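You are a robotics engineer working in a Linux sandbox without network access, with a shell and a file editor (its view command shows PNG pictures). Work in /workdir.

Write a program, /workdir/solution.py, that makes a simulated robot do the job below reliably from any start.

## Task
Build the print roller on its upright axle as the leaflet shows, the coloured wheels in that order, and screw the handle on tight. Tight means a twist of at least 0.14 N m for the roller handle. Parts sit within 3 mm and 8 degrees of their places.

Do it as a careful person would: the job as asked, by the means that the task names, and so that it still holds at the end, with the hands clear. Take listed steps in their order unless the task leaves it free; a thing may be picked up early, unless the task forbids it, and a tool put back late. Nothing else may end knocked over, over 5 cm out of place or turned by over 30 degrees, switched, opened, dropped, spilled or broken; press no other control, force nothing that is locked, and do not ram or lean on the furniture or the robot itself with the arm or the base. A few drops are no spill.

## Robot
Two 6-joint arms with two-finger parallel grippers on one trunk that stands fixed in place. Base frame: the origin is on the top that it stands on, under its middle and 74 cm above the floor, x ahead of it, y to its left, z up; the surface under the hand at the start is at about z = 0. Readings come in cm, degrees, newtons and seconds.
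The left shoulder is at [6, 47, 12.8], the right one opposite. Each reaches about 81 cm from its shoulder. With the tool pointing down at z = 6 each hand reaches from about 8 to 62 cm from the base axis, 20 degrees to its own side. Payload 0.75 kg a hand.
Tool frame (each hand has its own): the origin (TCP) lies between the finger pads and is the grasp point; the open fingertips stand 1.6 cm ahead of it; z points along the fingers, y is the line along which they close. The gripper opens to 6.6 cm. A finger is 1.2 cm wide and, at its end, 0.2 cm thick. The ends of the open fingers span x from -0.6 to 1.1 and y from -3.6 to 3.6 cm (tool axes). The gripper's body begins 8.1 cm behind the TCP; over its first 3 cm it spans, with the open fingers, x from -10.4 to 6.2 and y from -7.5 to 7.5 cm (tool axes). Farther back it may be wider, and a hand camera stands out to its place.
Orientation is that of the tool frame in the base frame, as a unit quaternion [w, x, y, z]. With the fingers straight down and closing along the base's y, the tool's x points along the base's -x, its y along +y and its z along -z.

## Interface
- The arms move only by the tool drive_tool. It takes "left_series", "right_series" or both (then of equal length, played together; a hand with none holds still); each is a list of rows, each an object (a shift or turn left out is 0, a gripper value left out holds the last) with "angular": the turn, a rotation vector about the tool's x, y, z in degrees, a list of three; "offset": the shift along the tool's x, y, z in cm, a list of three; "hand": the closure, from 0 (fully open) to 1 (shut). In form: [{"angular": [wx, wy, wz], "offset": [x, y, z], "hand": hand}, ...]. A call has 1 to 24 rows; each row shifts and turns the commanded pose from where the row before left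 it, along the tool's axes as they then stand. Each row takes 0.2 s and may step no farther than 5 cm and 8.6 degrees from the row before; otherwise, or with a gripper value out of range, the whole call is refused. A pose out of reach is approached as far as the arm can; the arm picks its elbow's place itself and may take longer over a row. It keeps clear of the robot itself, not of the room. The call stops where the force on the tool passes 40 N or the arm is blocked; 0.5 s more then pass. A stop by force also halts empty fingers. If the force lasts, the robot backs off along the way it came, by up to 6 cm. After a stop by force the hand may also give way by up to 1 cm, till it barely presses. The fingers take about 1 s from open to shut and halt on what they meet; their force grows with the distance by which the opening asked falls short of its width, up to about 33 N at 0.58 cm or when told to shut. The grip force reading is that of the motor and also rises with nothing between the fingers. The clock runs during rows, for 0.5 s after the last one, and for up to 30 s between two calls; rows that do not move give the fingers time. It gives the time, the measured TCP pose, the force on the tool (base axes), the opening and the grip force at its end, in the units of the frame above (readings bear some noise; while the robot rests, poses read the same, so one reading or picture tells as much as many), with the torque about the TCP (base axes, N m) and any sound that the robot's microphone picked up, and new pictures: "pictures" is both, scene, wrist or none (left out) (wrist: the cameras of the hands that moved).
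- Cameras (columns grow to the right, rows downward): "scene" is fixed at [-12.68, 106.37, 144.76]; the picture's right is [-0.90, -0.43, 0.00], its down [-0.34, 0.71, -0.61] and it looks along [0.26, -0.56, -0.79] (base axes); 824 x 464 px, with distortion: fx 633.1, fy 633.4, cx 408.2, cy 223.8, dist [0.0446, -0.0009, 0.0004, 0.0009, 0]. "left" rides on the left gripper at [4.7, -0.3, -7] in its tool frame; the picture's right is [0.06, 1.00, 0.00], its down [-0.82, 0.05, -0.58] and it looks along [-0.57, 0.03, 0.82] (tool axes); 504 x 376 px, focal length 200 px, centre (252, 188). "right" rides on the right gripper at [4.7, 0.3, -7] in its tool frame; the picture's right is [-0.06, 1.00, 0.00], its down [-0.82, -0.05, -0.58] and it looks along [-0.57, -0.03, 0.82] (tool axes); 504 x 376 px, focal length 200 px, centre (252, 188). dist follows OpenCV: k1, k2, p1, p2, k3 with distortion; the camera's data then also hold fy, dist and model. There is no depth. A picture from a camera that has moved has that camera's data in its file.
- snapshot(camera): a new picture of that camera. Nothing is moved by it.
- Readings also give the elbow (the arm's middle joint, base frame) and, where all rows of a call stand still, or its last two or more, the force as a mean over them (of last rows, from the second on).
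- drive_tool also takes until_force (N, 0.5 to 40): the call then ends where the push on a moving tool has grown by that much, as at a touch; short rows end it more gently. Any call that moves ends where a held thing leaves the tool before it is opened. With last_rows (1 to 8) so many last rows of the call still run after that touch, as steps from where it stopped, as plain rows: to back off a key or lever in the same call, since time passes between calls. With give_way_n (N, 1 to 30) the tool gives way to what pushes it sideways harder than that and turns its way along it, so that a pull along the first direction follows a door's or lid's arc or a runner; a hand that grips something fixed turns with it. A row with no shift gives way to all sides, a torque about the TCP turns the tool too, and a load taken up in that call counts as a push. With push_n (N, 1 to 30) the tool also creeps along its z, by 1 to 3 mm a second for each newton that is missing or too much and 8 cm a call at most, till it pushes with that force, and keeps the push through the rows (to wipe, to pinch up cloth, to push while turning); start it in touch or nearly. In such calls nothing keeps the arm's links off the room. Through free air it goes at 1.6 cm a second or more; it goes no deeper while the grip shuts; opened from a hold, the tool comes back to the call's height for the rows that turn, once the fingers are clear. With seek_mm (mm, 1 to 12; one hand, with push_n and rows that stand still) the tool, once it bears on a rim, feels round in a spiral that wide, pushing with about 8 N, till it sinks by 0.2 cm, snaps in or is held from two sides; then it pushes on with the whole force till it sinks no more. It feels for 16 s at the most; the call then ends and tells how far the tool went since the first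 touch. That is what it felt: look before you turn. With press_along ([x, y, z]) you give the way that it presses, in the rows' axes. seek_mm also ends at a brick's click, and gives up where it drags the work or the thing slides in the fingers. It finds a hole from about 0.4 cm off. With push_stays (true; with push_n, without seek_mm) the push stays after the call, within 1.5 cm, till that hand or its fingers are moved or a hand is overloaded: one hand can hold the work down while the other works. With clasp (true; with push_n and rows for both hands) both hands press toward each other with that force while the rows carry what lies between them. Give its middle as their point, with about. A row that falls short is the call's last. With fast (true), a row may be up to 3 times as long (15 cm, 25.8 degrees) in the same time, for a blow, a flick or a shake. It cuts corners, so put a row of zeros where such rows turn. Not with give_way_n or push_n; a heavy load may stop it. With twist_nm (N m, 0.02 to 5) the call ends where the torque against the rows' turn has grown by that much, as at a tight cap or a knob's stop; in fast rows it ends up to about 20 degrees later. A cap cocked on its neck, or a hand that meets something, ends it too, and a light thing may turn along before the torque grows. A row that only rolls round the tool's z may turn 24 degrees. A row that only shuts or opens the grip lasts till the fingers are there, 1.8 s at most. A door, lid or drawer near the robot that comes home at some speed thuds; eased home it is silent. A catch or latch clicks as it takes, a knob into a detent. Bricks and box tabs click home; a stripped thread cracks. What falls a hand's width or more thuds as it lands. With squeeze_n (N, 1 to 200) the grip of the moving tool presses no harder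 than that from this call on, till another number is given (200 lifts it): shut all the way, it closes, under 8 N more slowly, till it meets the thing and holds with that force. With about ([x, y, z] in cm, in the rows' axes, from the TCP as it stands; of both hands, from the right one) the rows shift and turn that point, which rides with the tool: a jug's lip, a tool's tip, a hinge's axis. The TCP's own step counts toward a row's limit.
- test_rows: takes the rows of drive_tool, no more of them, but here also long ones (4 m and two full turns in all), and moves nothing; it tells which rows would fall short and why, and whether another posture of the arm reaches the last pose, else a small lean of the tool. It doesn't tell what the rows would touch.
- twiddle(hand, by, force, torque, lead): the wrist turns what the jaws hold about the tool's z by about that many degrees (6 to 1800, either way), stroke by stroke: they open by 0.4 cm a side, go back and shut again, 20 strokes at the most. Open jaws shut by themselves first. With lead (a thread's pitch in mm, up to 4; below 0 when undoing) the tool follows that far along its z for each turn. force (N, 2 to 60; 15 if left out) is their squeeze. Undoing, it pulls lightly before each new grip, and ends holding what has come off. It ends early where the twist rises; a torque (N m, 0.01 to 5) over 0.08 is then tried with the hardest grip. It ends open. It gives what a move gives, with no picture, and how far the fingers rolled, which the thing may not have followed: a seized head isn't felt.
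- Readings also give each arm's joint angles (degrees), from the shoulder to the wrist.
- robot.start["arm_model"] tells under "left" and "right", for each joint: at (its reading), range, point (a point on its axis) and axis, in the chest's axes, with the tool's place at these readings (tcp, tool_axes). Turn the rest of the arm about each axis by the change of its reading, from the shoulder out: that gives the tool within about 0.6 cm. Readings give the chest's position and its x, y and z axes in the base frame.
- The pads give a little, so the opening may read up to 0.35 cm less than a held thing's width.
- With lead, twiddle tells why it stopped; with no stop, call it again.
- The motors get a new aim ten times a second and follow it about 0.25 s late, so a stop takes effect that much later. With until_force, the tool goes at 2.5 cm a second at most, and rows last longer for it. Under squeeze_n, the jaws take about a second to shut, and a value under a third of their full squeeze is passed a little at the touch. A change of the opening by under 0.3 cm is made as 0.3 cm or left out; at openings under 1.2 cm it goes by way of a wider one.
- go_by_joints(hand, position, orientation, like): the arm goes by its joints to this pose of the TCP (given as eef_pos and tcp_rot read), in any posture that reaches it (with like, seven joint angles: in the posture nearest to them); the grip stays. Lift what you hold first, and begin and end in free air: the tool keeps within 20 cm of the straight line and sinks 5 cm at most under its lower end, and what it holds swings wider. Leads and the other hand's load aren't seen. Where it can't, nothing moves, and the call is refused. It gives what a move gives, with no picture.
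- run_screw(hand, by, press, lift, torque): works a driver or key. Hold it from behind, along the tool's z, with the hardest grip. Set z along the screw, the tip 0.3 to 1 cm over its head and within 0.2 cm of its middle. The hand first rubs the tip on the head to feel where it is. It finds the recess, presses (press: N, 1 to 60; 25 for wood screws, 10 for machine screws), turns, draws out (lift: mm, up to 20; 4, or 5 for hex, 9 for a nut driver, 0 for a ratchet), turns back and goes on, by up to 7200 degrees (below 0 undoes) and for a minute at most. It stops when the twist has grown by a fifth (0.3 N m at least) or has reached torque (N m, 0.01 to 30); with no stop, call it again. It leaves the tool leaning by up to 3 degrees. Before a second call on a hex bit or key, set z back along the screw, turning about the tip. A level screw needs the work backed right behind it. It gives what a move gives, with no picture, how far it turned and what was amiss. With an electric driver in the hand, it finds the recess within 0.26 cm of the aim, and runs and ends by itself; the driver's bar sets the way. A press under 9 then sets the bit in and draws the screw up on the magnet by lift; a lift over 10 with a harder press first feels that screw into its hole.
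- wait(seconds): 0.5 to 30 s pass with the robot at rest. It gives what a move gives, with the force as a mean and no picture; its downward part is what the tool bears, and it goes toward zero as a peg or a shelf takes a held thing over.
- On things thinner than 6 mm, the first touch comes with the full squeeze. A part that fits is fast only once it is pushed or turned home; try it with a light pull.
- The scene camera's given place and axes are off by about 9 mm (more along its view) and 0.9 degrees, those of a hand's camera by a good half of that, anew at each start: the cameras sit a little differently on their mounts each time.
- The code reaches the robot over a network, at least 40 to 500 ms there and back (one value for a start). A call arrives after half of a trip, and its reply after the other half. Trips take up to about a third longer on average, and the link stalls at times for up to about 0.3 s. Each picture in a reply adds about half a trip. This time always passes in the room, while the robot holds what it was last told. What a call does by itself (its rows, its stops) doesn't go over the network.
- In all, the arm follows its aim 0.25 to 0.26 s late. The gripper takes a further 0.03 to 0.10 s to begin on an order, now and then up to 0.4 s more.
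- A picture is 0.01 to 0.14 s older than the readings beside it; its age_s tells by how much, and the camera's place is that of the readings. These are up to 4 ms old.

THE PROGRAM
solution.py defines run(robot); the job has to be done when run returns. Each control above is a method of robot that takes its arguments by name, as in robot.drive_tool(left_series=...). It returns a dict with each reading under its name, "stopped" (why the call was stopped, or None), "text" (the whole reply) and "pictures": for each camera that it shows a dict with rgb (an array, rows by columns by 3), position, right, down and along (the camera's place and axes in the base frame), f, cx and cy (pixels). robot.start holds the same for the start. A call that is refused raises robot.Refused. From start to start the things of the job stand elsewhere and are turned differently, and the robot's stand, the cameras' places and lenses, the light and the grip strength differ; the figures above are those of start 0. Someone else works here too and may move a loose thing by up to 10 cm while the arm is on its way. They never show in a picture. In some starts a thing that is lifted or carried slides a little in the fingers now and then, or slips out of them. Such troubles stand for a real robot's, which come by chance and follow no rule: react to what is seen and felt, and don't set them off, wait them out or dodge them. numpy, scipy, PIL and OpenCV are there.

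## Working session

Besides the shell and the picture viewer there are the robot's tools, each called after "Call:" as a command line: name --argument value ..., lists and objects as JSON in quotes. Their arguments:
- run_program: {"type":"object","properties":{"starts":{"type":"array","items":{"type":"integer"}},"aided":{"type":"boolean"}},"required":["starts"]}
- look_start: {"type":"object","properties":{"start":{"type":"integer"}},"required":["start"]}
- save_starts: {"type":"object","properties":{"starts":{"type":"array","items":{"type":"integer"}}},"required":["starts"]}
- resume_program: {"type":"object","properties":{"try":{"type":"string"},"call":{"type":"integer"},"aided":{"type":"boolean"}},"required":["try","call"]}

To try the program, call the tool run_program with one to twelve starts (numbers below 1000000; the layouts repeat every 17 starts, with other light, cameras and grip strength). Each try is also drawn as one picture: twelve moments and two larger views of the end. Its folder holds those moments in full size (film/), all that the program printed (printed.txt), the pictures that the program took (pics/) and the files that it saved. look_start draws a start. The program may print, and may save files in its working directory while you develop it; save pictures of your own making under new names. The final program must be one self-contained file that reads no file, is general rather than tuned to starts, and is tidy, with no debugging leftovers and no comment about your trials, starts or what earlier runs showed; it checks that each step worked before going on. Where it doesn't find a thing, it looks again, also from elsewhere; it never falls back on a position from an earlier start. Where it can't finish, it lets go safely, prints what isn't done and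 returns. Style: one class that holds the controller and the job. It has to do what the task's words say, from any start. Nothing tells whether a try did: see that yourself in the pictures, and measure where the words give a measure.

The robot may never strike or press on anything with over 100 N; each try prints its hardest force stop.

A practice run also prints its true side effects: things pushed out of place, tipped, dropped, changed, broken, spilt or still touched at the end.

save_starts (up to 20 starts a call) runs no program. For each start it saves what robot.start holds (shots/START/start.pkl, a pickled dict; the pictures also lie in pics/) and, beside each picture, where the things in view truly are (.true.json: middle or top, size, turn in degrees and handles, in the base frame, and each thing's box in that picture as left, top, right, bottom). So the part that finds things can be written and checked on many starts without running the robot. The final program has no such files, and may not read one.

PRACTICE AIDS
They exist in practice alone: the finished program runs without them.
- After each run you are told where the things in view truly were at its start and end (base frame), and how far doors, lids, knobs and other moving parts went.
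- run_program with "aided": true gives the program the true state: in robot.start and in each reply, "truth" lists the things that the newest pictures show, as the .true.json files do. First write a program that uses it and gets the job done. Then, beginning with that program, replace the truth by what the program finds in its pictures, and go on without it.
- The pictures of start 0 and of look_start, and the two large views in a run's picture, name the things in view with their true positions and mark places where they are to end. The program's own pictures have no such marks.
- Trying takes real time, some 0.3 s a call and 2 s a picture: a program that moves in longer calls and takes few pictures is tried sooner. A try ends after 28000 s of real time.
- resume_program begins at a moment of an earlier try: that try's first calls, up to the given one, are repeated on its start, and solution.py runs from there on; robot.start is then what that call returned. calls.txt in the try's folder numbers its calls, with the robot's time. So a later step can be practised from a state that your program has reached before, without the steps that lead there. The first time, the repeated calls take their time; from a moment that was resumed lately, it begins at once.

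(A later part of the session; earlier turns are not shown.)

```bash
cd /workdir; cat src/c_vision.py
```

```text
    # ---- Pictures ----

    def take_view(self, hand, picture):
        """A hand camera's picture with its colour masks, its slopes and the area that the fingers leave free."""
        rgb = cv2.GaussianBlur(picture["rgb"].astype(np.float32), (0, 0), 0.7)
        red, green, blue = np.moveaxis(np.log(rgb + 8), -1, 0)
        tones = np.dstack([red - green, blue - green, green])
        wood = cv2.inRange(tones, (0.08, -0.7, 4.0), (0.5, -0.15, 6.0)) > 0
        if wood.mean() > 0.03:
            self.arms[hand].wood = np.median(tones[wood], axis=0)
        tones -= self.arms[hand].wood
        opponent = cv2.transform(rgb, np.array([[0.33, 0.33, 0.33], [0.9, -0.9, 0], [0, -0.9, 0.9]]))
        view = Record(hand=hand, joints=self.arms[hand].joints, opening=self.arms[hand].opening, rgb=rgb, tones=tones,
                      focal=picture["f"], centre=np.array([picture["cx"], picture["cy"]]) - 0.5,
                      masks={kind: cv2.inRange(tones, *zip(*ranges)) for kind, ranges in COLOURS.items()},
                      slopes=[cv2.Sobel(opponent, -1, dx, 1 - dx, scale=1 / 8) for dx in (1, 0)])
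        self.mask_fingers(view)
        return view

    def mask_fingers(self, view):
        view.free = view.unhidden = np.zeros(view.rgb.shape[:2], np.uint8)
        view.free[3:-3, 3:-3] = 255
        to_camera = np.linalg.inv(self.mount(view.hand))
        for side in (1, -1):
            corners, backs = (self.pixels(view, place(to_camera, p)) for p in self.finger_corners(side, view.opening))
            ends = corners + 900 * (backs - corners) / np.linalg.norm(backs - corners, axis=1, keepdims=True)
            wedge = np.int32([*corners, *ends[::-1]])
            cv2.fillPoly(view.free, [wedge], 0)
            cv2.polylines(view.free, [wedge], True, 0, 5)

    @staticmethod
    def finger_corners(side, opening):
        """The two corners of a fingertip and a point on the edge behind each, in the tool frame."""
        corners = np.array([[x, opening / 2 + 0.02, TIP_Z] for x in (TIP_FAR, TIP_NEAR)])
        return corners * (1, side, 1), (corners + 2 * np.array([FAR_EDGE, NEAR_EDGE])) * (1, side, 1)

    @staticmethod
    def pixels(view, points):
        """Where points of the camera's frame lie in its picture."""
        return view.centre + view.focal * points[..., :2] / np.maximum(points[..., 2:], 1e-3)

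    @staticmethod
    def sample(image, pixels):
        grid = np.clip(pixels, -9, 9999).astype(np.float32).reshape(-1, pixels.shape[-2], 2)
        return cv2.remap(image, grid, None, cv2.INTER_LINEAR).reshape(pixels.shape[:-1] + image.shape[2:])

    def camera(self, view):
        return self.tool(view.hand, view.joints) @ self.mount(view.hand)

    def project(self, view, points):
        return self.pixels(view, place(np.linalg.inv(self.camera(view)), points))

    def point_at(self, view, pixel, height):
        """The point at this height that a pixel shows; a ray that never comes down gives a far one."""
        camera = self.camera(view)
        ray = camera[:3, :3] @ np.r_[(pixel - view.centre) / view.focal, 1]
        return camera[:3, 3] + ray * (height - camera[2, 3]) / min(ray[2], -1e-3)

    # ---- Fitting shapes to pictures ----

    @staticmethod
    def shape(kind, eye):
        """What an eye sees of a thing: its edges, and spots inside and outside its colour."""
        toward, none = heading(eye), np.empty((0, 6))
        if kind == "leaflet":
            lean, half = turn("x", 90 - LEAFLET_LEAN), LEAFLET_WIDTH / 2
            corners = place(lean, [(-half, LEAFLET_HEIGHT, 0), (-half, 0, 0), (half, 0, 0), (half, LEAFLET_HEIGHT, 0)])
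            margin = [(x, y, 0) for x in (-19, -11.5, -8.5, -1.5, 1.5, 8.5, 19.7) for y in (1.6, 10.5)]
            drawn = [(x, y, 0) for x, y in WHEEL_PANELS] + list(arc(1.8, 0, 6)[:, :3] + (*TOP_VIEW_PANEL, 0))
            table = [(x, -1.5, 0) for x in (-18, -6, 6, 18)] + [(x * (half + 1.5), 0.5, 0) for x in (-1, -1, 1, 1)]
            return Record(edges=np.vstack([line(a, b, 12) for a, b in zip(corners, corners[1:])]), colour="spacer",
                          inside=place(lean, margin), outside=np.r_[place(lean, drawn), table])
        if kind == "socket":
            edges = [arc(FLANGE_RADIUS, FLANGE_TOP, 12, toward, 220), arc(SOCKET_RADIUS, SOCKET_TOP, 8, toward, 180)]
            inside = [arc(1.6, FLANGE_TOP, 6, toward, 220), arc(2.4, SOCKET_TOP, 6, toward, 160),
                      arc(SOCKET_RADIUS, 2.0, 6, toward, 120)]
            outside = [arc(4.2, z, 2, toward, 360) for z in (1, 3, 5, 7)] + [arc(4.6, 0, 4, toward, 120)]
            return Record(edges=np.vstack(edges), inside=np.vstack(inside), outside=np.vstack(outside),
                          colour="end disc")
        flanks = [line((x, y, CHAMFER_TOP), (x, y, STUD_TOP)) for x, y, *_ in arc(STUD_RADIUS, 0, 2, toward)]
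        if kind == "stud":
            return Record(edges=np.vstack([*flanks, arc(STUD_RADIUS - 0.06, STUD_TOP, 16)]), inside=none, outside=none)
        if kind == "shaft":
            shaft = solid_edges([polygon(SHAFT, z, 4) for z in (SHAFT_TOP - 4, SHAFT_TOP)], eye, 10)
            shaft = shaft[shaft[:, 2] > SHAFT_TOP - 4]
            crown = arc(STUD_RADIUS - 0.06, STUD_TOP - 0.04, 6, toward + 180, 150)
            far = (shaft[:, 2] == SHAFT_TOP) & (shaft[:, :2] @ eye[:2] < 0)
            return Record(edges=np.vstack([shaft[~far], *flanks, crown]), inside=none, outside=none)
        radius, height = SIZES[kind]
        if kind == "handle":
            half = [polygon(HANDLE_FLATS, height / 2 - HANDLE_BEVEL, 6), polygon(HANDLE_FLATS - 0.33, height / 2, 6)]
            edges = solid_edges([ring * (1, 1, -1) for ring in half[::-1]] + half, eye, 6, creases=False)
            inside = [arc(0.9, z, 6) for z in (-2, 0, 2)]
            outside = [arc(radius + 0.6, z, 2, toward) for z in range(-2, 3)]
            return Record(edges=edges, inside=np.vstack(inside), outside=np.vstack(outside), colour=kind)
        top = height / 2
        corners = polygon(HOLE, top - DISC_BEVEL / 2, 4)
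        edges = [arc(radius - DISC_BEVEL, top, 32), arc(radius - DISC_BEVEL, -top, 8, toward, 120)]
        edges += [line(corners[i - 1], corners[i], 7) for i in range(4)]
        outside = [arc(radius + 0.5, top, 8, toward + 180, 200), arc(radius + 0.5, -top, 6, toward, 160)]
        return Record(edges=np.vstack(edges), inside=arc(radius / 2 + 0.5, top, 16), outside=np.vstack(outside),
                      colour=kind)

    def match(self, view, shape, poses):
        """How well a shape at these poses in the camera's frame lies on edges and colour, and how much is in view."""
        pixels = self.pixels(view, place(poses, shape.edges[:, :3]))
        along = self.pixels(view, place(poses, shape.edges[:, :3] + 0.01 * shape.edges[:, 3:])) - pixels
        along /= np.linalg.norm(along, axis=-1, keepdims=True) + 1e-9
        rightward, downwards = (self.sample(slope, pixels) for slope in view.slopes)
        strength = np.linalg.norm(rightward * along[..., 1:] - downwards * along[..., :1], axis=-1)
        free = self.sample(view.unhidden, pixels) / 255
        edges = 0.3 + np.mean(free * (strength / (strength + 8) - 0.3), axis=-1)
        colour = np.zeros_like(edges)
        for spots, sign in ((shape.inside, 1), (shape.outside, -1)):
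            if len(spots):
                pixels = self.pixels(view, place(poses, spots[:, :3]))
                shown = self.sample(view.free, pixels) / 255
                share = self.sample(view.masks[shape.colour], pixels) / 255
                colour += sign * (shown * share).sum(axis=-1) / (shown.sum(axis=-1) + 1)
        return edges, colour, free.mean(axis=-1)

    def search(self, score, pose, spread, crowd=240):
        """The best pose near this one, by evolving a crowd of steps with the given spread."""
        spread = np.array(spread, float)
        steps = self.random.normal(size=(crowd, 6)) * (spread > 0)
        steps[0] = 0
        for _ in range(3 + 3 * np.count_nonzero(spread)):
            scores = score(pose @ step_pose(steps * spread)) - 0.003 * np.sum(steps ** 2, axis=1)
            best = steps[np.argsort(-scores)[:24]]
            a, b, c = best[self.random.integers(24, size=(3, 176))]
            steps = np.r_[best, a + self.random.uniform(0.1, 0.8, (176, 1)) * (b - c)]
        return pose @ step_pose(best[0] * spread)

    def fit(self, views, kind, pose, spread, crowd=240, axes=None):
        """Fits a thing to views, from a rough pose and the spread of its turn and shift in its own or other axes."""
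        offset = np.eye(4) if axes is None else np.linalg.inv(axes) @ pose
        from_cameras = [np.linalg.inv(self.camera(view)) for view in views]
        shapes = [self.shape(kind, np.linalg.inv(back @ pose)[:3, 3]) for back in from_cameras]

        def matches(poses):
            return np.mean([self.match(view, shape, back @ poses) for view, shape, back
                            in zip(views, shapes, from_cameras)], axis=0)

        def score(poses):
            edges, colour, _ = matches(poses @ offset)
            return edges + 0.4 * colour

        pose = self.search(score, pose @ np.linalg.inv(offset), spread, crowd) @ offset
        edges, colour, shown = matches(pose)
        return Record(pose=pose, edges=edges, colour=colour, shown=shown, score=edges + 0.4 * colour)

    # ---- Calibration ----

    def note(self, view, thing, pose, point=(0, 0, 0)):
        """Notes where a view shows a point of a thing that stands still; a thing of None is the tool itself."""
        self.sightings.append(Record(hand=HANDS.index(view.hand), joints=view.joints, thing=thing, point=point,
                                     pixel=self.project(view, place(pose, point)),
                                     lens=Record(focal=view.focal, centre=view.centre)))

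    def calibrate(self, tolerance=0.5):
        """Adjusts the arms' errors and the things' places until they explain all sightings."""
        seen = self.sightings
        things = list({id(s.thing): s.thing for s in seen if s.thing}.values())
        index = np.array([[id(t) for t in things].index(id(s.thing)) if s.thing else -1 for s in seen])
        points = np.array([place(s.thing.pose, s.point) if s.thing else s.point for s in seen])
        hands, joints, pixels = (np.array([getattr(s, name) for s in seen]) for name in ("hand", "joints", "pixel"))

        def residuals(unknowns):
            moves = np.r_[unknowns[30:].reshape(-1, 2), [[0, 0]]]
            moved = np.c_[points[:, :2] + moves[index], points[:, 2], np.ones(len(seen))]
            misses = np.zeros((len(seen), 2))
            for number, hand in enumerate(HANDS):
                self.arms[hand].errors = unknowns[15 * number:15 * number + 15] * ERROR_SIZES
                own = hands == number
                if own.any():
                    tools = np.where(index[own, None, None] < 0, np.eye(4), self.tool(hand, joints[own]))
                    local = np.linalg.solve(tools @ self.mount(hand), moved[own, :, None])[:, :3, 0]
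                    misses[own] = self.pixels(seen[own.argmax()].lens, local) - pixels[own]
            return np.r_[misses.ravel() / tolerance, 0.6 * unknowns[:30]]

        start = np.r_[np.ravel([self.arms[hand].errors / ERROR_SIZES for hand in HANDS]), np.zeros(2 * len(things))]
        unknowns = least_squares(residuals, start, loss="soft_l1", ftol=1e-5, max_nfev=60).x
        misses = np.hypot(*residuals(unknowns)[:-30].reshape(-1, 2).T)
        for thing, move in zip(things, unknowns[30:].reshape(-1, 2)):
            thing.pose = shift(*move) @ thing.pose
        self.sightings = [s for s, miss in zip(seen, misses) if miss < 5 or not s.thing]
        return misses * tolerance

    def note_fingertips(self, views):
        """Finds the open fingertips in the median of one hand's views, in which the room is blurred away."""
        view = Record(**vars(views[0]))
        grey = np.median([each.tones[..., 2] for each in views], axis=0)
        view.slopes = [40 * cv2.Sobel(np.exp(grey), -1, dx, 1 - dx, scale=1 / 8)[..., None].repeat(3, 2)
                       for dx in (1, 0)]
        view.free = view.unhidden = np.full_like(view.free, 255)
        view.masks = {"finger": np.uint8(grey < -0.5) * 255}
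        back = np.linalg.inv(self.mount(view.hand))
        for side in (1, -1):
            corners, backs = self.finger_corners(side, OPENING)
            middle = corners.mean(axis=0)
            corners, backs = corners - middle, backs - middle
            edges = np.vstack([line(*corners, 12), line(corners[0], backs[0], 12), line(corners[1], backs[1], 12)])
            inside = line(np.zeros(3), backs.mean(axis=0))
            shape = Record(edges=edges, inside=inside, outside=-inside, colour="finger")
            pose = self.search(lambda poses: np.dot((1, 0.4, 0), self.match(view, shape, back @ poses)),
                               shift(*middle), (0, 0, 3, 0.4, 0.4, 0.1), 600)
            self.note(view, None, self.tool(view.hand, view.joints) @ pose @ shift(*-middle), corners[1] + middle)

    # ---- Finding things ----

    @staticmethod
    def rest_poses(kind):
        """The poses in which a part can rest on the table, over the origin."""
        standing = shift(z=SIZES[kind][1] / 2)
        return [standing, shift(z=HANDLE_FLATS / 2) @ turn("x", 90)] if kind == "handle" else [standing]

    def fit_resting(self, views, kind, pose, looseness):
        """Fits a part that can only turn and shift on the table."""
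        up = np.round(abs(pose[2, :3]))
        return self.fit(views, kind, pose, looseness * np.r_[40 * up, 0.4 * (1 - up)])

    def patches(self, view, kind):
        """The middles of the patches that have the colour and the size of such a part, whole and on the table."""
        radius, height = (2.0, HANDLE_FLATS) if kind == "handle" else SIZES[kind]
        body = np.r_[arc(radius, 0, 16), arc(radius, height, 16)][:, :3]
        mask = cv2.medianBlur(view.masks[kind], 3) & view.free
        clear = cv2.erode(view.free, np.ones((3, 3)))
        middles = []
        for contour in cv2.findContours(mask, cv2.RETR_EXTERNAL, cv2.CHAIN_APPROX_NONE)[0]:
            hull = cv2.moments(cv2.convexHull(contour))
            if hull["m00"] < 40 or np.mean(clear[contour[:, 0, 1], contour[:, 0, 0]] == 0) > 0.12:
                continue
            middle = self.point_at(view, np.array([hull["m10"], hull["m01"]]) / hull["m00"], height / 2)
            outline = cv2.convexHull(np.float32(self.project(view, body + (*middle[:2], 0))))
            printed = self.off_leaflet(np.linspace(middle, self.camera(view)[:3, 3], 30)).min() < 0
            on_table = -12 < middle[0] < 75 and abs(middle[1]) < 75 and not printed
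            if on_table and 0.5 < hull["m00"] / cv2.contourArea(outline) < 1.6:
                middles.append(middle)
        return middles

    def clusters(self, views, kind, reach):
        """The patches of all views as groups of (view, middle) that lie together, the largest first."""
        patches = [(view, middle) for view in views for middle in self.patches(view, kind)]
        groups = []
        while patches:
            middles = np.array([middle for _, middle in patches])
            near = np.linalg.norm(middles[:, None] - middles, axis=2) < reach
            members = near[near.sum(axis=1).argmax()]
            groups.append([patch for patch, member in zip(patches, members) if member])
            patches = [patch for patch, member in zip(patches, members) if not member]
        return groups

    def find(self, views, kind):
        """The parts of a kind that these views show on the table, the surest first."""
        parts = []
        for group in self.clusters(views, kind, 2.0)[:STOCK[kind] + 4]:
            middle = np.median([middle for _, middle in group], axis=0)
            nearest = sorted((view for view, _ in group), key=lambda v: np.linalg.norm(self.camera(v)[:3, 3] - middle))
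            pixel = self.project(nearest[0], middle)
            poses = [shift(*self.point_at(nearest[0], pixel, rest[2, 3])[:2]) @ rest for rest in self.rest_poses(kind)]
            fit = max((self.fit_resting(nearest[:2], kind, pose, 1.1) for pose in poses), key=lambda fit: fit.score)
            fit = self.fit_resting(nearest[:2], kind, fit.pose, 0.3)
            if self.convincing(fit):
                parts.append(Record(kind=kind, pose=fit.pose, views=nearest, fit=fit))
        return sorted(parts, key=lambda part: -part.fit.score - 0.1 * len(part.views))

    @staticmethod
    def convincing(fit):
        """Whether a fit is good enough to believe in a part that was not expected there."""
        return fit.edges > 0.48 and fit.colour > 0.72 and fit.shown > 0.5

    @staticmethod
    def plausible(fit):
        """Whether a fit is good enough to believe in a part that was expected there."""
        return fit.edges > 0.43 and fit.colour > 0.5 and fit.shown > 0.4

    def fit_held(self, view, kind, pose):
        """Fits a part that may have slid, rolled and swung between the finger pads from this pose."""
        pads = self.tool(view.hand, view.joints) @ shift(FINGER_X, 0, TIP_Z / 2)
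        rolls, slides = ((0, 30), (-2, 0, 2)) if kind == "handle" else ((0,), (0,))
        guesses = [pads @ turn("y", swing) @ np.linalg.inv(pads) @ pose @ turn("z", roll) @ shift(z=slide)
                   for swing, roll, slide in product(range(-80, 81, 20), rolls, slides)]
        fits = [self.fit([view], kind, guess, (0, 7, 0, 0.6, 0, 0.6), axes=pads) for guess in guesses]
        fits = [self.fit([view], kind, fit.pose, (2, 2, 10, 0.1, 0.1, 0.1), 600)
                for fit in sorted(fits, key=lambda fit: fit.score)[-3:]]
        return max(fits, key=lambda fit: fit.score)

    def sight(self, view, part):
        """Notes a resting part in one view, if that shows it well."""
        fit = self.fit_resting([view], part.kind, part.pose, 0.25)
        if self.convincing(fit) and fit.shown > 0.8:
            self.note(view, part, fit.pose)

    def calibrate_roughly(self, views):
        """A first calibration on the fingertips and on the colour patches of the parts that cannot be mixed up."""
        for _ in range(2):
            self.sightings = []
            for hand in HANDS:
                self.note_fingertips([view for view in views if view.hand == hand])
            self.calibrate()
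        for view in views:
            self.mask_fingers(view)
        for kind in (*WHEELS, "handle"):
            for group in self.clusters(views, kind, 8.0)[:1]:
                mark = Record(pose=shift(*np.median([middle for _, middle in group], axis=0)))
                for view, middle in group:
                    self.note(view, mark, shift(*middle))
        self.calibrate(1.5)
        self.sightings = [sighting for sighting in self.sightings if not sighting.thing]

    def showing(self, views, points):
        """The views that show these points, the nearest first."""
        shown = [view for view in views if self.sample(view.free, self.project(view, points)).mean() > 170]
        return sorted(shown, key=lambda view: np.linalg.norm(self.camera(view)[:3, 3] - np.mean(points, axis=0)))

    def find_axle(self, views):
        """The axle, found as the tall brown socket that all views agree on, or None."""
        grid = np.array(list(product(range(5, 60), range(-45, 46), (1.5, 3.0, 6.3, 7.2)))).reshape(-1, 4, 3)
        pixels = [self.project(view, grid) for view in views]
        free = [self.sample(view.free, uv) / 255 for view, uv in zip(views, pixels)]
        brown = [self.sample(view.masks["end disc"], uv) / 255 for view, uv in zip(views, pixels)]
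        column = grid[np.argmax(np.multiply(free, brown).sum(axis=(0, 2)) / (np.sum(free, axis=(0, 2)) + 8))]
        showing = self.showing(views, column)[:5]
        if len(showing) > 1:
            fit = self.fit(showing, "socket", shift(*column[0, :2]), (0, 0, 0, 1.2, 1.2, 0))
            if fit.edges > 0.35 and fit.colour > 0.35:
                return Record(pose=fit.pose, fit=fit)
        return None

    def find_leaflet(self, views):
        """The leaflet's place and the order of the wheels on it, or None."""
        fit = self.fit(views, "leaflet", shift(55) @ turn("z", -90), (0, 0, 15, 25, 12, 0), 4000)
        board = fit.pose @ turn("x", 90 - LEAFLET_LEAN)
        showing = self.showing(views, place(board, [(x, y, 0) for x in (-20, 0, 20) for y in (1, 15)]))
        if showing:
            fit = self.fit(showing, "leaflet", fit.pose, (0, 0, 2, 1.5, 1, 0))
            board = fit.pose @ turn("x", 90 - LEAFLET_LEAN)
        patch = np.array(list(product(np.linspace(-1.8, 1.8, 7), np.linspace(-0.8, 0.8, 4), [0])))
        votes = np.zeros((4, 4))
        for (panel, spot), view in product(enumerate(WHEEL_PANELS), views):
            pixels = self.project(view, place(board, patch + (*spot, 0)))
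            alike = np.linalg.norm(self.sample(view.tones, pixels)[:, None, :2] - PRINTED_COLOURS, axis=2) < 0.22
            votes[panel] += np.mean(alike & (self.sample(view.free, pixels) > 0)[:, None], axis=0)
        order = list(max(permutations(range(4)), key=lambda order: votes[range(4), order].sum()))
        if fit.colour < 0.4 or list(votes.argmax(axis=1)) != order or votes.max(axis=1).min() < 0.3:
            return None
        return Record(pose=fit.pose, wheels=[WHEELS[number] for number in order], fit=fit, votes=votes)
```

```bash
cd /workdir; sed -n 1,330p src/d_job.py
```

```text
    # ---- Looking round ----

    def tour(self, hand, stations):
        """Views from those of the stations that the hand can get to."""
        views = []
        for station in stations:
            self.park(HANDS[hand == "left"])
            path = self.route(hand, station, OPENING)
            if path is not None:
                views.append(self.travel(hand, path, OPENING))
            else: say("station skipped", hand, station[:3, 3])  #dbg
        return views

    def look_round(self, offset):
        """Views of the whole table from both hands."""
        return [view for hand in HANDS
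                for view in self.tour(hand, [self.station(hand, *np.add(spot, offset)) for spot in LOOKOUTS])]

    def look_at(self, point, yaws, pitches, distance):
        """A list with one view of a point, in one of these directions and rather in an early one; or an empty list."""
        tools = np.array([downward(point, yaw, pitch) for yaw, pitch in product(yaws, pitches)])
        tools = tools @ shift(*-distance * CAMERA_AXIS)
        costs = np.array([self.strain(hand, tools, OPENING, self.posts()) + 0.2 * self.arms[hand].parked
                          for hand in HANDS]) + np.linspace(0, 1, len(tools))
        for number, index in self.cheapest(costs, 4):
            views = self.tour(HANDS[number], [tools[index]])
            if views:
                return views
        return []

    @staticmethod
    def cheapest(costs, count):
        """The places of the lowest finite costs in a table."""
        order = np.argsort(costs, axis=None)[:count]
        return [np.unravel_index(index, costs.shape) for index in order if np.isfinite(costs.flat[index])]

    def survey(self):
        """Finds the axle, the leaflet and the parts, and calibrates the arms on them."""
        views = []
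        for offset in LOOKOUT_OFFSETS:
            views += self.look_round(offset)
            self.calibrate_roughly(views)
            self.parts = [part for kind, count in STOCK.items() for part in self.find(views, kind)[:count]]
            for part in self.parts:
                for view in vars(part).pop("views")[:9]:
                    self.sight(view, part)
            self.calibrate()
            say("survey", len(self.parts), len(self.sightings), *[arm.errors for arm in self.arms.values()])  #dbg
            axle, self.leaflet = self.find_axle(views), self.find_leaflet(views)
            if axle and self.leaflet and len(self.parts) == sum(STOCK.values()):
                break
        if not axle or not self.leaflet:
            raise Stuck("the axle or the leaflet cannot be found")
        self.axle = axle
        say("axle", axle.pose[:2, 3], axle.fit.edges, axle.fit.colour, "leaflet", self.leaflet.pose[:2, 3], self.leaflet.fit.edges, self.leaflet.fit.colour, self.leaflet.votes.ravel())  #dbg

    def axle_lookout(self, hand, swing):
        """A pose from which the hand's camera looks at the tip of the axle, swung round it by some degrees."""
        yaw, pitches = heading(self.axle.pose[:2, 3] - SHOULDER[hand][:2]) + swing, np.arange(0, -50, -6)
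        tools = np.array([downward(self.axle.pose[:3, 3] + (0, 0, 22), yaw, pitch) for pitch in pitches]) @ shift(1.0)
        costs = self.strain(hand, tools, OPENING, self.posts()) + abs(pitches + 15) / 60
        return [tools[index] for index in self.cheapest(costs, 1)]

    def measure_axle(self):
        """Measures the place of the axle's tip and the turn of its square from close by."""
        views, swings = [], np.array([-35, 0, 35]) + self.random.uniform(-8, 8)
        for hand in reversed(HANDS):
            views += self.tour(hand, [tool for swing in swings for tool in self.axle_lookout(hand, swing)])
        fit = self.fit(views, "shaft", self.axle.pose, (0, 0, 30, 0.2, 0.2, 0), 1000) if len(views) > 1 else None
        if not fit or fit.edges < 0.36:
            raise Trouble("the tip of the axle could not be made out")
        self.axle.pose = fit.pose
        for view in views:
            seen = self.fit([view], "shaft", fit.pose, (0, 0, 0, 0.08, 0.08, 0))
            self.note(view, self.axle, seen.pose, (0, 0, CHAMFER_TOP))
        self.calibrate()
        self.axle.pose = self.fit(views, "shaft", self.axle.pose, (0, 0, 4, 0.02, 0.02, 0)).pose
        say("shaft", len(views), fit.edges, self.axle.pose[:2, 3], wrap(heading(fit.pose[:, 0]), 90), wrap(heading(self.axle.pose[:, 0]), 90))  #dbg

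    def stack_top(self):
        return FLANGE_TOP + sum(SIZES[kind][1] for kind in self.stack)

    def loose(self, kind):
        return [part for part in self.parts if part.kind == kind]

    def forget(self, part):
        self.parts = [other for other in self.parts if other is not part]
        self.last_seen[part.kind] = part.pose[:3, 3]

    def update_parts(self, views):
        """Takes in the loose parts that these views show at new places."""
        for kind, count in STOCK.items():
            count -= self.stack.count(kind)
            for part in self.find(views, kind)[:count] if count else ():
                known = sorted(self.loose(kind), key=lambda other: apart(other.pose, part.pose))
                gap = apart(known[0].pose, part.pose) if known else np.inf
                if len(known) == count and 2.5 < gap < 12:
                    self.forget(known[0])
                if len(self.loose(kind)) < count and gap > 2.5:
                    say("new place", kind, part.pose[:3, 3], part.fit.edges, part.fit.colour)  #dbg
                    self.parts.append(Record(kind=kind, pose=part.pose))

    def locate(self, kind):
        """Looks until all loose parts of a kind are known: first where one was last seen, then over the whole table."""
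        count = STOCK[kind] - self.stack.count(kind)
        for yaw in (45, -75, 165) if kind in self.last_seen else ():
            if len(self.loose(kind)) < count:
                point = self.last_seen[kind] * (1, 1, 0)
                self.update_parts(self.look_at(point, yaw + np.array([0, 25, -25, 50, -50]), (5, -10), 22))
        for offset in LOOKOUT_OFFSETS:
            if len(self.loose(kind)) < count:
                self.update_parts(self.look_round(offset))
        if len(self.loose(kind)) < count:
            raise Stuck(f"a {kind} cannot be found")

    def confirm(self, view, part):
        """The pose of a part in a close view; if it is not where it was, takes in what the view shows instead."""
        fit = self.fit_resting([view], part.kind, part.pose, 0.4)
        say("confirm", part.kind, fit.edges, fit.colour, fit.shown, "moved", step_between(part.pose, fit.pose)); show(self, view, [(part.kind, fit.pose)], "pre")  #dbg
        if not self.plausible(fit) or apart(fit.pose, part.pose) > 0.8:
            self.forget(part)
            self.update_parts([view])
            raise Trouble(f"the {part.kind} is not where it was")
        return fit.pose

    def find_bore(self, part):
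        """Looks at an end of the loose handle, if one can be seen, and turns its frame so that the bore is at -z."""
        height = SIZES["handle"][1]
        for end in (-1, 1, -1):
            if not upright(part.pose):
                yaws = heading(-end * part.pose[:, 2]) + np.array([0, 15, -15, 30, -30])
                views = self.look_at(place(part.pose, (0, 0, end * height / 2)), yaws, (-20, -8), 8)
            else:
                views = self.look_at(part.pose[:3, 3] + (0, 0, height / 2), range(-90, 270, 30), (0, -12), 6)
            for view in views:
                pose = self.confirm(view, part)
                facing = np.sign((np.linalg.inv(pose) @ self.camera(view))[2, 3])
                middle, ring = (self.sample(view.rgb, self.project(view, place(pose, spots[:, :3]))).mean()
                                for spots in (arc(0.15, facing * height / 2, 8), arc(0.8, facing * height / 2, 16)))
                say("bore", facing, middle, ring, middle / ring)  #dbg
                if not 0.7 < middle / ring < 0.88:
                    bore = facing if middle / ring < 0.8 else -facing
                    part.pose = pose @ turn("y", 0 if bore < 0 else 180)
                    return

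    # ---- Choosing grips ----

    @staticmethod
    def opening_for(kind):
        return min(OPENING, max(2 * SIZES[kind][0], SIZES[kind][1]) + 1.7)

    @staticmethod
    def grips_on(kind, pose):
        """Ways to hold a part that rests like this, as its poses in the tool frame."""
        half, middle = SIZES[kind][1] / 2, pose[:3, 3]
        if kind != "handle":
            ways = product([middle], heading(pose[:, 0]) + np.arange(0, 360, 10), (-4, -13, -22, -31, -40, -49))
        elif not upright(pose):  # by its sides, or else by its ends
            half, yaws = HANDLE_FLATS / 2, heading(pose[:, 2]) + np.array([0, 180])
            ways = [*product([place(pose, (0, 0, 0.6))], yaws, (-52, -47, -38, -24, -10, 5, 20, 32, 36, 40)),
                    *product([middle], yaws + 90, range(-50, 31, 16))]
        elif pose[2, 2] < 0:
            ways = product([middle], heading(pose[:, 0]) + np.arange(0, 360, 60), (-52, 43))
        else:
            return shift(z=TIP_Z - HANDLE_OVERLAP + half) @ turn("x", 180) @ turn("z", np.arange(0, 360, 60))
        tools = []
        for point, yaw, pitch in ways:
            tilt = np.radians(abs(pitch))
            tip = half / 4.5 + (TIP_NEAR - FINGER_X) * np.sin(tilt)  # just above the table
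            pad = max(half, tip + 0.25)
            depth = min(1.0, (pad - tip) / np.cos(tilt))
            tools.append(downward(point + (0, 0, pad - half), yaw, pitch) @ shift(-FINGER_X, 0, depth - TIP_Z))
        return np.linalg.inv(tools) @ pose

    @staticmethod
    def endwise(grips):
        """Whether the fingers close along the part's axis."""
        return abs(grips[..., 1, 2]) > 0.7

    @staticmethod
    def stance(grips):
        """The pitch that the tool has when the part it holds is upright."""
        return np.degrees(np.arctan2(grips[..., 0, 2], -grips[..., 2, 2]))

    def axle_hand(self):
        return min(HANDS, key=lambda hand: np.linalg.norm(self.axle.pose[:3, 3] - SHOULDER[hand]))

    def descent_costs(self, hand, kind, tools, posts):
        """The cost of coming down to these tool poses."""
        return np.max([self.strain(hand, shift(z=z) @ tools, self.opening_for(kind), posts)
                       for z in (0, APPROACH / 2, APPROACH)], axis=0)

    def mounting_costs(self, hand, kind, grips):
        """The turns that a part may have on the axle, and the cost of putting it there for each turn and grip."""
        turns = np.arange(0, 360, 30 if kind == "handle" else 90)
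        seats = self.axle.pose @ turn("z", turns)[:, None] @ np.linalg.inv(grips)
        costs = np.max([self.strain(hand, shift(z=level + SIZES[kind][1] / 2) @ seats, self.opening_for(kind),
                                    self.posts(self.axle))
                        for level in (STUD_TOP + (0.9 if kind == "handle" else 2.0), max(self.stack_top(), 9.5))], axis=0)
        if kind != "handle":
            return turns, costs + (self.stance(grips) / 45) ** 2
        twist = self.joints_for(hand, shift(z=STUD_TOP) @ seats)[..., 5]
        straight = (grips[:, 2, 2] < -0.995) & (abs(grips[:, 0, 3]) < 0.35) & (grips[:, 2, 3] < 2.8)
        return turns, np.where(straight & (hand == self.axle_hand()), costs / 3 + abs(twist / 120 + 1), np.inf)

    def prospects(self, hand, kind, grips):
        """The cost of what is left to do with each grip: the mounting itself, or setting the part down first."""
        stance = self.stance(grips)
        relay = np.where((stance > -60) & (stance < 45), RELAY_COST + (stance / 90) ** 2, 2.5 * RELAY_COST)
        relay[self.endwise(grips)] = 3.5 * RELAY_COST
        return np.minimum(self.mounting_costs(hand, kind, grips)[1].min(axis=0), relay)

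    # ---- Taking and setting down ----

    def take(self, kind):
        """Picks up a part of this kind with the hand and the grip that promise best; gives the hand."""
        self.locate(kind)
        parts = self.loose(kind)
        perched = [part for part in parts if part.pose[2, 3] > FLANGE_TOP]
        parts, ignored = perched or parts, [self.axle] * bool(perched)
        if kind == "handle":
            self.find_bore(parts[0])
        grips = self.grips_on(kind, parts[0].pose)
        tools = np.array([part.pose for part in parts])[:, None] @ np.linalg.inv(grips)
        costs = np.array([[self.descent_costs(hand, kind, tools[number], self.posts(part, *ignored))
                           for number, part in enumerate(parts)] + self.prospects(hand, kind, grips) for hand in HANDS])
        for _ in range(8):
            for side, number, index in self.cheapest(costs, 1):
                hand, tool = HANDS[side], tools[number, index]
                self.park(HANDS[1 - side])
                path = self.route(hand, shift(z=APPROACH) @ tool, OPENING, then=[tool])
                if path is not None:
                    say("TAKE", kind, parts[number].pose[:3, 3], hand, "cost", costs[side, number, index], "joints", self.joints_for(hand, tool), "pitch", np.degrees(np.arcsin(tool[2, 0])))  #dbg
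                    self.pick(hand, parts[number], grips[index], path)
                    return hand
                costs[side, number, np.linalg.norm(step_between(grips[index], grips)[:, :3], axis=1) < 18] = np.inf
        self.forget(parts[0])
        raise Trouble(f"there is no way to take the {kind}")

    def pick(self, hand, part, grip, path):
        """Comes down on a part, looking twice that it is still there, then grips and lifts it."""
        arm, to_tool = self.arms[hand], np.linalg.inv(grip)
        view = self.travel(hand, path, self.opening_for(part.kind))
        pose = self.confirm(view, part)
        if apart(pose, part.pose) < 0.3:
            self.note(view, part, pose)
            self.calibrate()
        else:
            part.pose = pose
        hover = top_of(part.kind, pose) + 0.7 - place(pose @ to_tool, (FINGER_X, 0, TIP_Z))[2]
        pose = self.confirm(self.glide(hand, shift(z=hover) @ pose @ to_tool, look=True), part)
        tool = pose @ to_tool
        self.glide(hand, shift(z=0.1) @ tool, 0.5, free=False)
        if self.miss(hand, tool)[2] > 0.7:
            self.forget(part)
            raise Trouble(f"the fingers met something over the {part.kind}")
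        self.settle(hand, tool, 0.16, tries=4)
        if np.linalg.norm(self.miss(hand, tool)) > 0.5:
            raise Trouble(f"the fingers do not come to rest at the {part.kind}")
        self.forget(part)
        self.grip(hand, 0)
        say("gripped", arm.opening, self.miss(hand, tool))  #dbg
        arm.load = Record(kind=part.kind, grip=np.linalg.inv(self.tool(hand)) @ pose, sure=True)
        arm.load.grip[1, 3] = 0
        if not self.holding(hand):
            raise Trouble(f"the fingers missed the {part.kind}")
        self.unchecked = False
        self.measure_load(self.glide(hand, shift(z=APPROACH) @ tool, look=True))

    def holding(self, hand):
        """Whether the fingers stand as far apart as their load is wide."""
        load = self.arms[hand].load
        width = SIZES[load.kind][1] if self.endwise(load.grip) else 2 * SIZES[load.kind][0]
        return -0.9 < self.arms[hand].opening - width < 0.4

    def measure_load(self, view):
        """Measures how the part lies in the fingers."""
        load, tool = self.arms[view.hand].load, self.tool(view.hand, view.joints)
        if not self.holding(view.hand):
            raise Trouble(f"the {load.kind} has left the fingers")
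        before = tool @ load.grip
        view.unhidden = np.full_like(view.free, 255)  # the fingers hide nothing that lies between them
        play = (1, 1, 2.5, 0.1, 0.1, 0.1)
        fit = self.fit([view], load.kind, before, play, 600)
        say("load", fit.edges, fit.colour, fit.shown, "change", step_between(before, fit.pose))  #dbg
        if not alike(before, fit.pose):
            fit = self.fit([view], load.kind, fit.pose, play, 600)
            say("  again", fit.edges, fit.colour, fit.shown, "change", step_between(before, fit.pose), "SLID")  #dbg
        load.sure = self.plausible(fit)
        if fit.edges < 0.6 or not load.sure:
            swung = self.fit_held(view, load.kind, before)
            say("  wide", swung.edges, swung.colour, swung.shown, step_between(before, swung.pose), *["SLID"] * int(swung.score > fit.score + 0.07))  #dbg
            if swung.score > fit.score + 0.07:
                fit, load.sure = swung, self.convincing(swung)
        show(self, view, [(load.kind, fit.pose)], "load")  #dbg
        if load.sure:
            load.grip = np.linalg.inv(tool) @ fit.pose

    def check_load(self, view):
        """Makes sure that the part lies in the fingers about as before."""
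        load = self.arms[view.hand].load
        before = load.grip
        self.measure_load(view)
        if not alike(before, load.grip):
            raise Trouble(f"the {load.kind} has moved in the fingers")

    def let_go(self, hand):
        arm = self.arms[hand]
        load, arm.load = arm.load, None
        self.last_seen[load.kind] = self.tool(hand)[:3, 3]
        self.unchecked = apart(self.tool(hand), self.axle.pose) < 6
        self.grip(hand, self.opening_for(load.kind))

    def rest_options(self, hand):
        """Free places for the held part, as poses of the part and of the tool; the best first."""
        load, posts = self.arms[hand].load, self.posts()
        spots = place(self.axle.pose, np.vstack([arc(radius, 0, radius)[:, :3] for radius in (12, 16, 20, 24)]))
        spots = spots[(spots[:, 0] > 12) & (self.room_at(spots, posts) > 5.5)]
        places = (shift(*spots.T)[:, None] @ turn("z", np.arange(0, 360, 30))).reshape(-1, 4, 4)
        options = []
        for rest in self.rest_poses(load.kind):
            poses, grips = places @ rest, self.grips_on(load.kind, rest)
            prospects = np.array([self.prospects(other, load.kind, grips) for other in HANDS])
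            later = np.min([self.descent_costs(HANDS[side], load.kind, poses @ np.linalg.inv(grips[index]), posts)
                            + prospects[side, index] for side, index in self.cheapest(prospects, 24)], axis=0)
            spins = np.arange(0, 360, 60) if self.endwise(load.grip) else np.array([0, 180]) - heading(load.grip[1])
            for spin in [0] if upright(rest) else spins:
                tools = poses @ turn("z", spin) @ np.linalg.inv(load.grip)
                costs = self.descent_costs(hand, load.kind, tools, posts) + later
```

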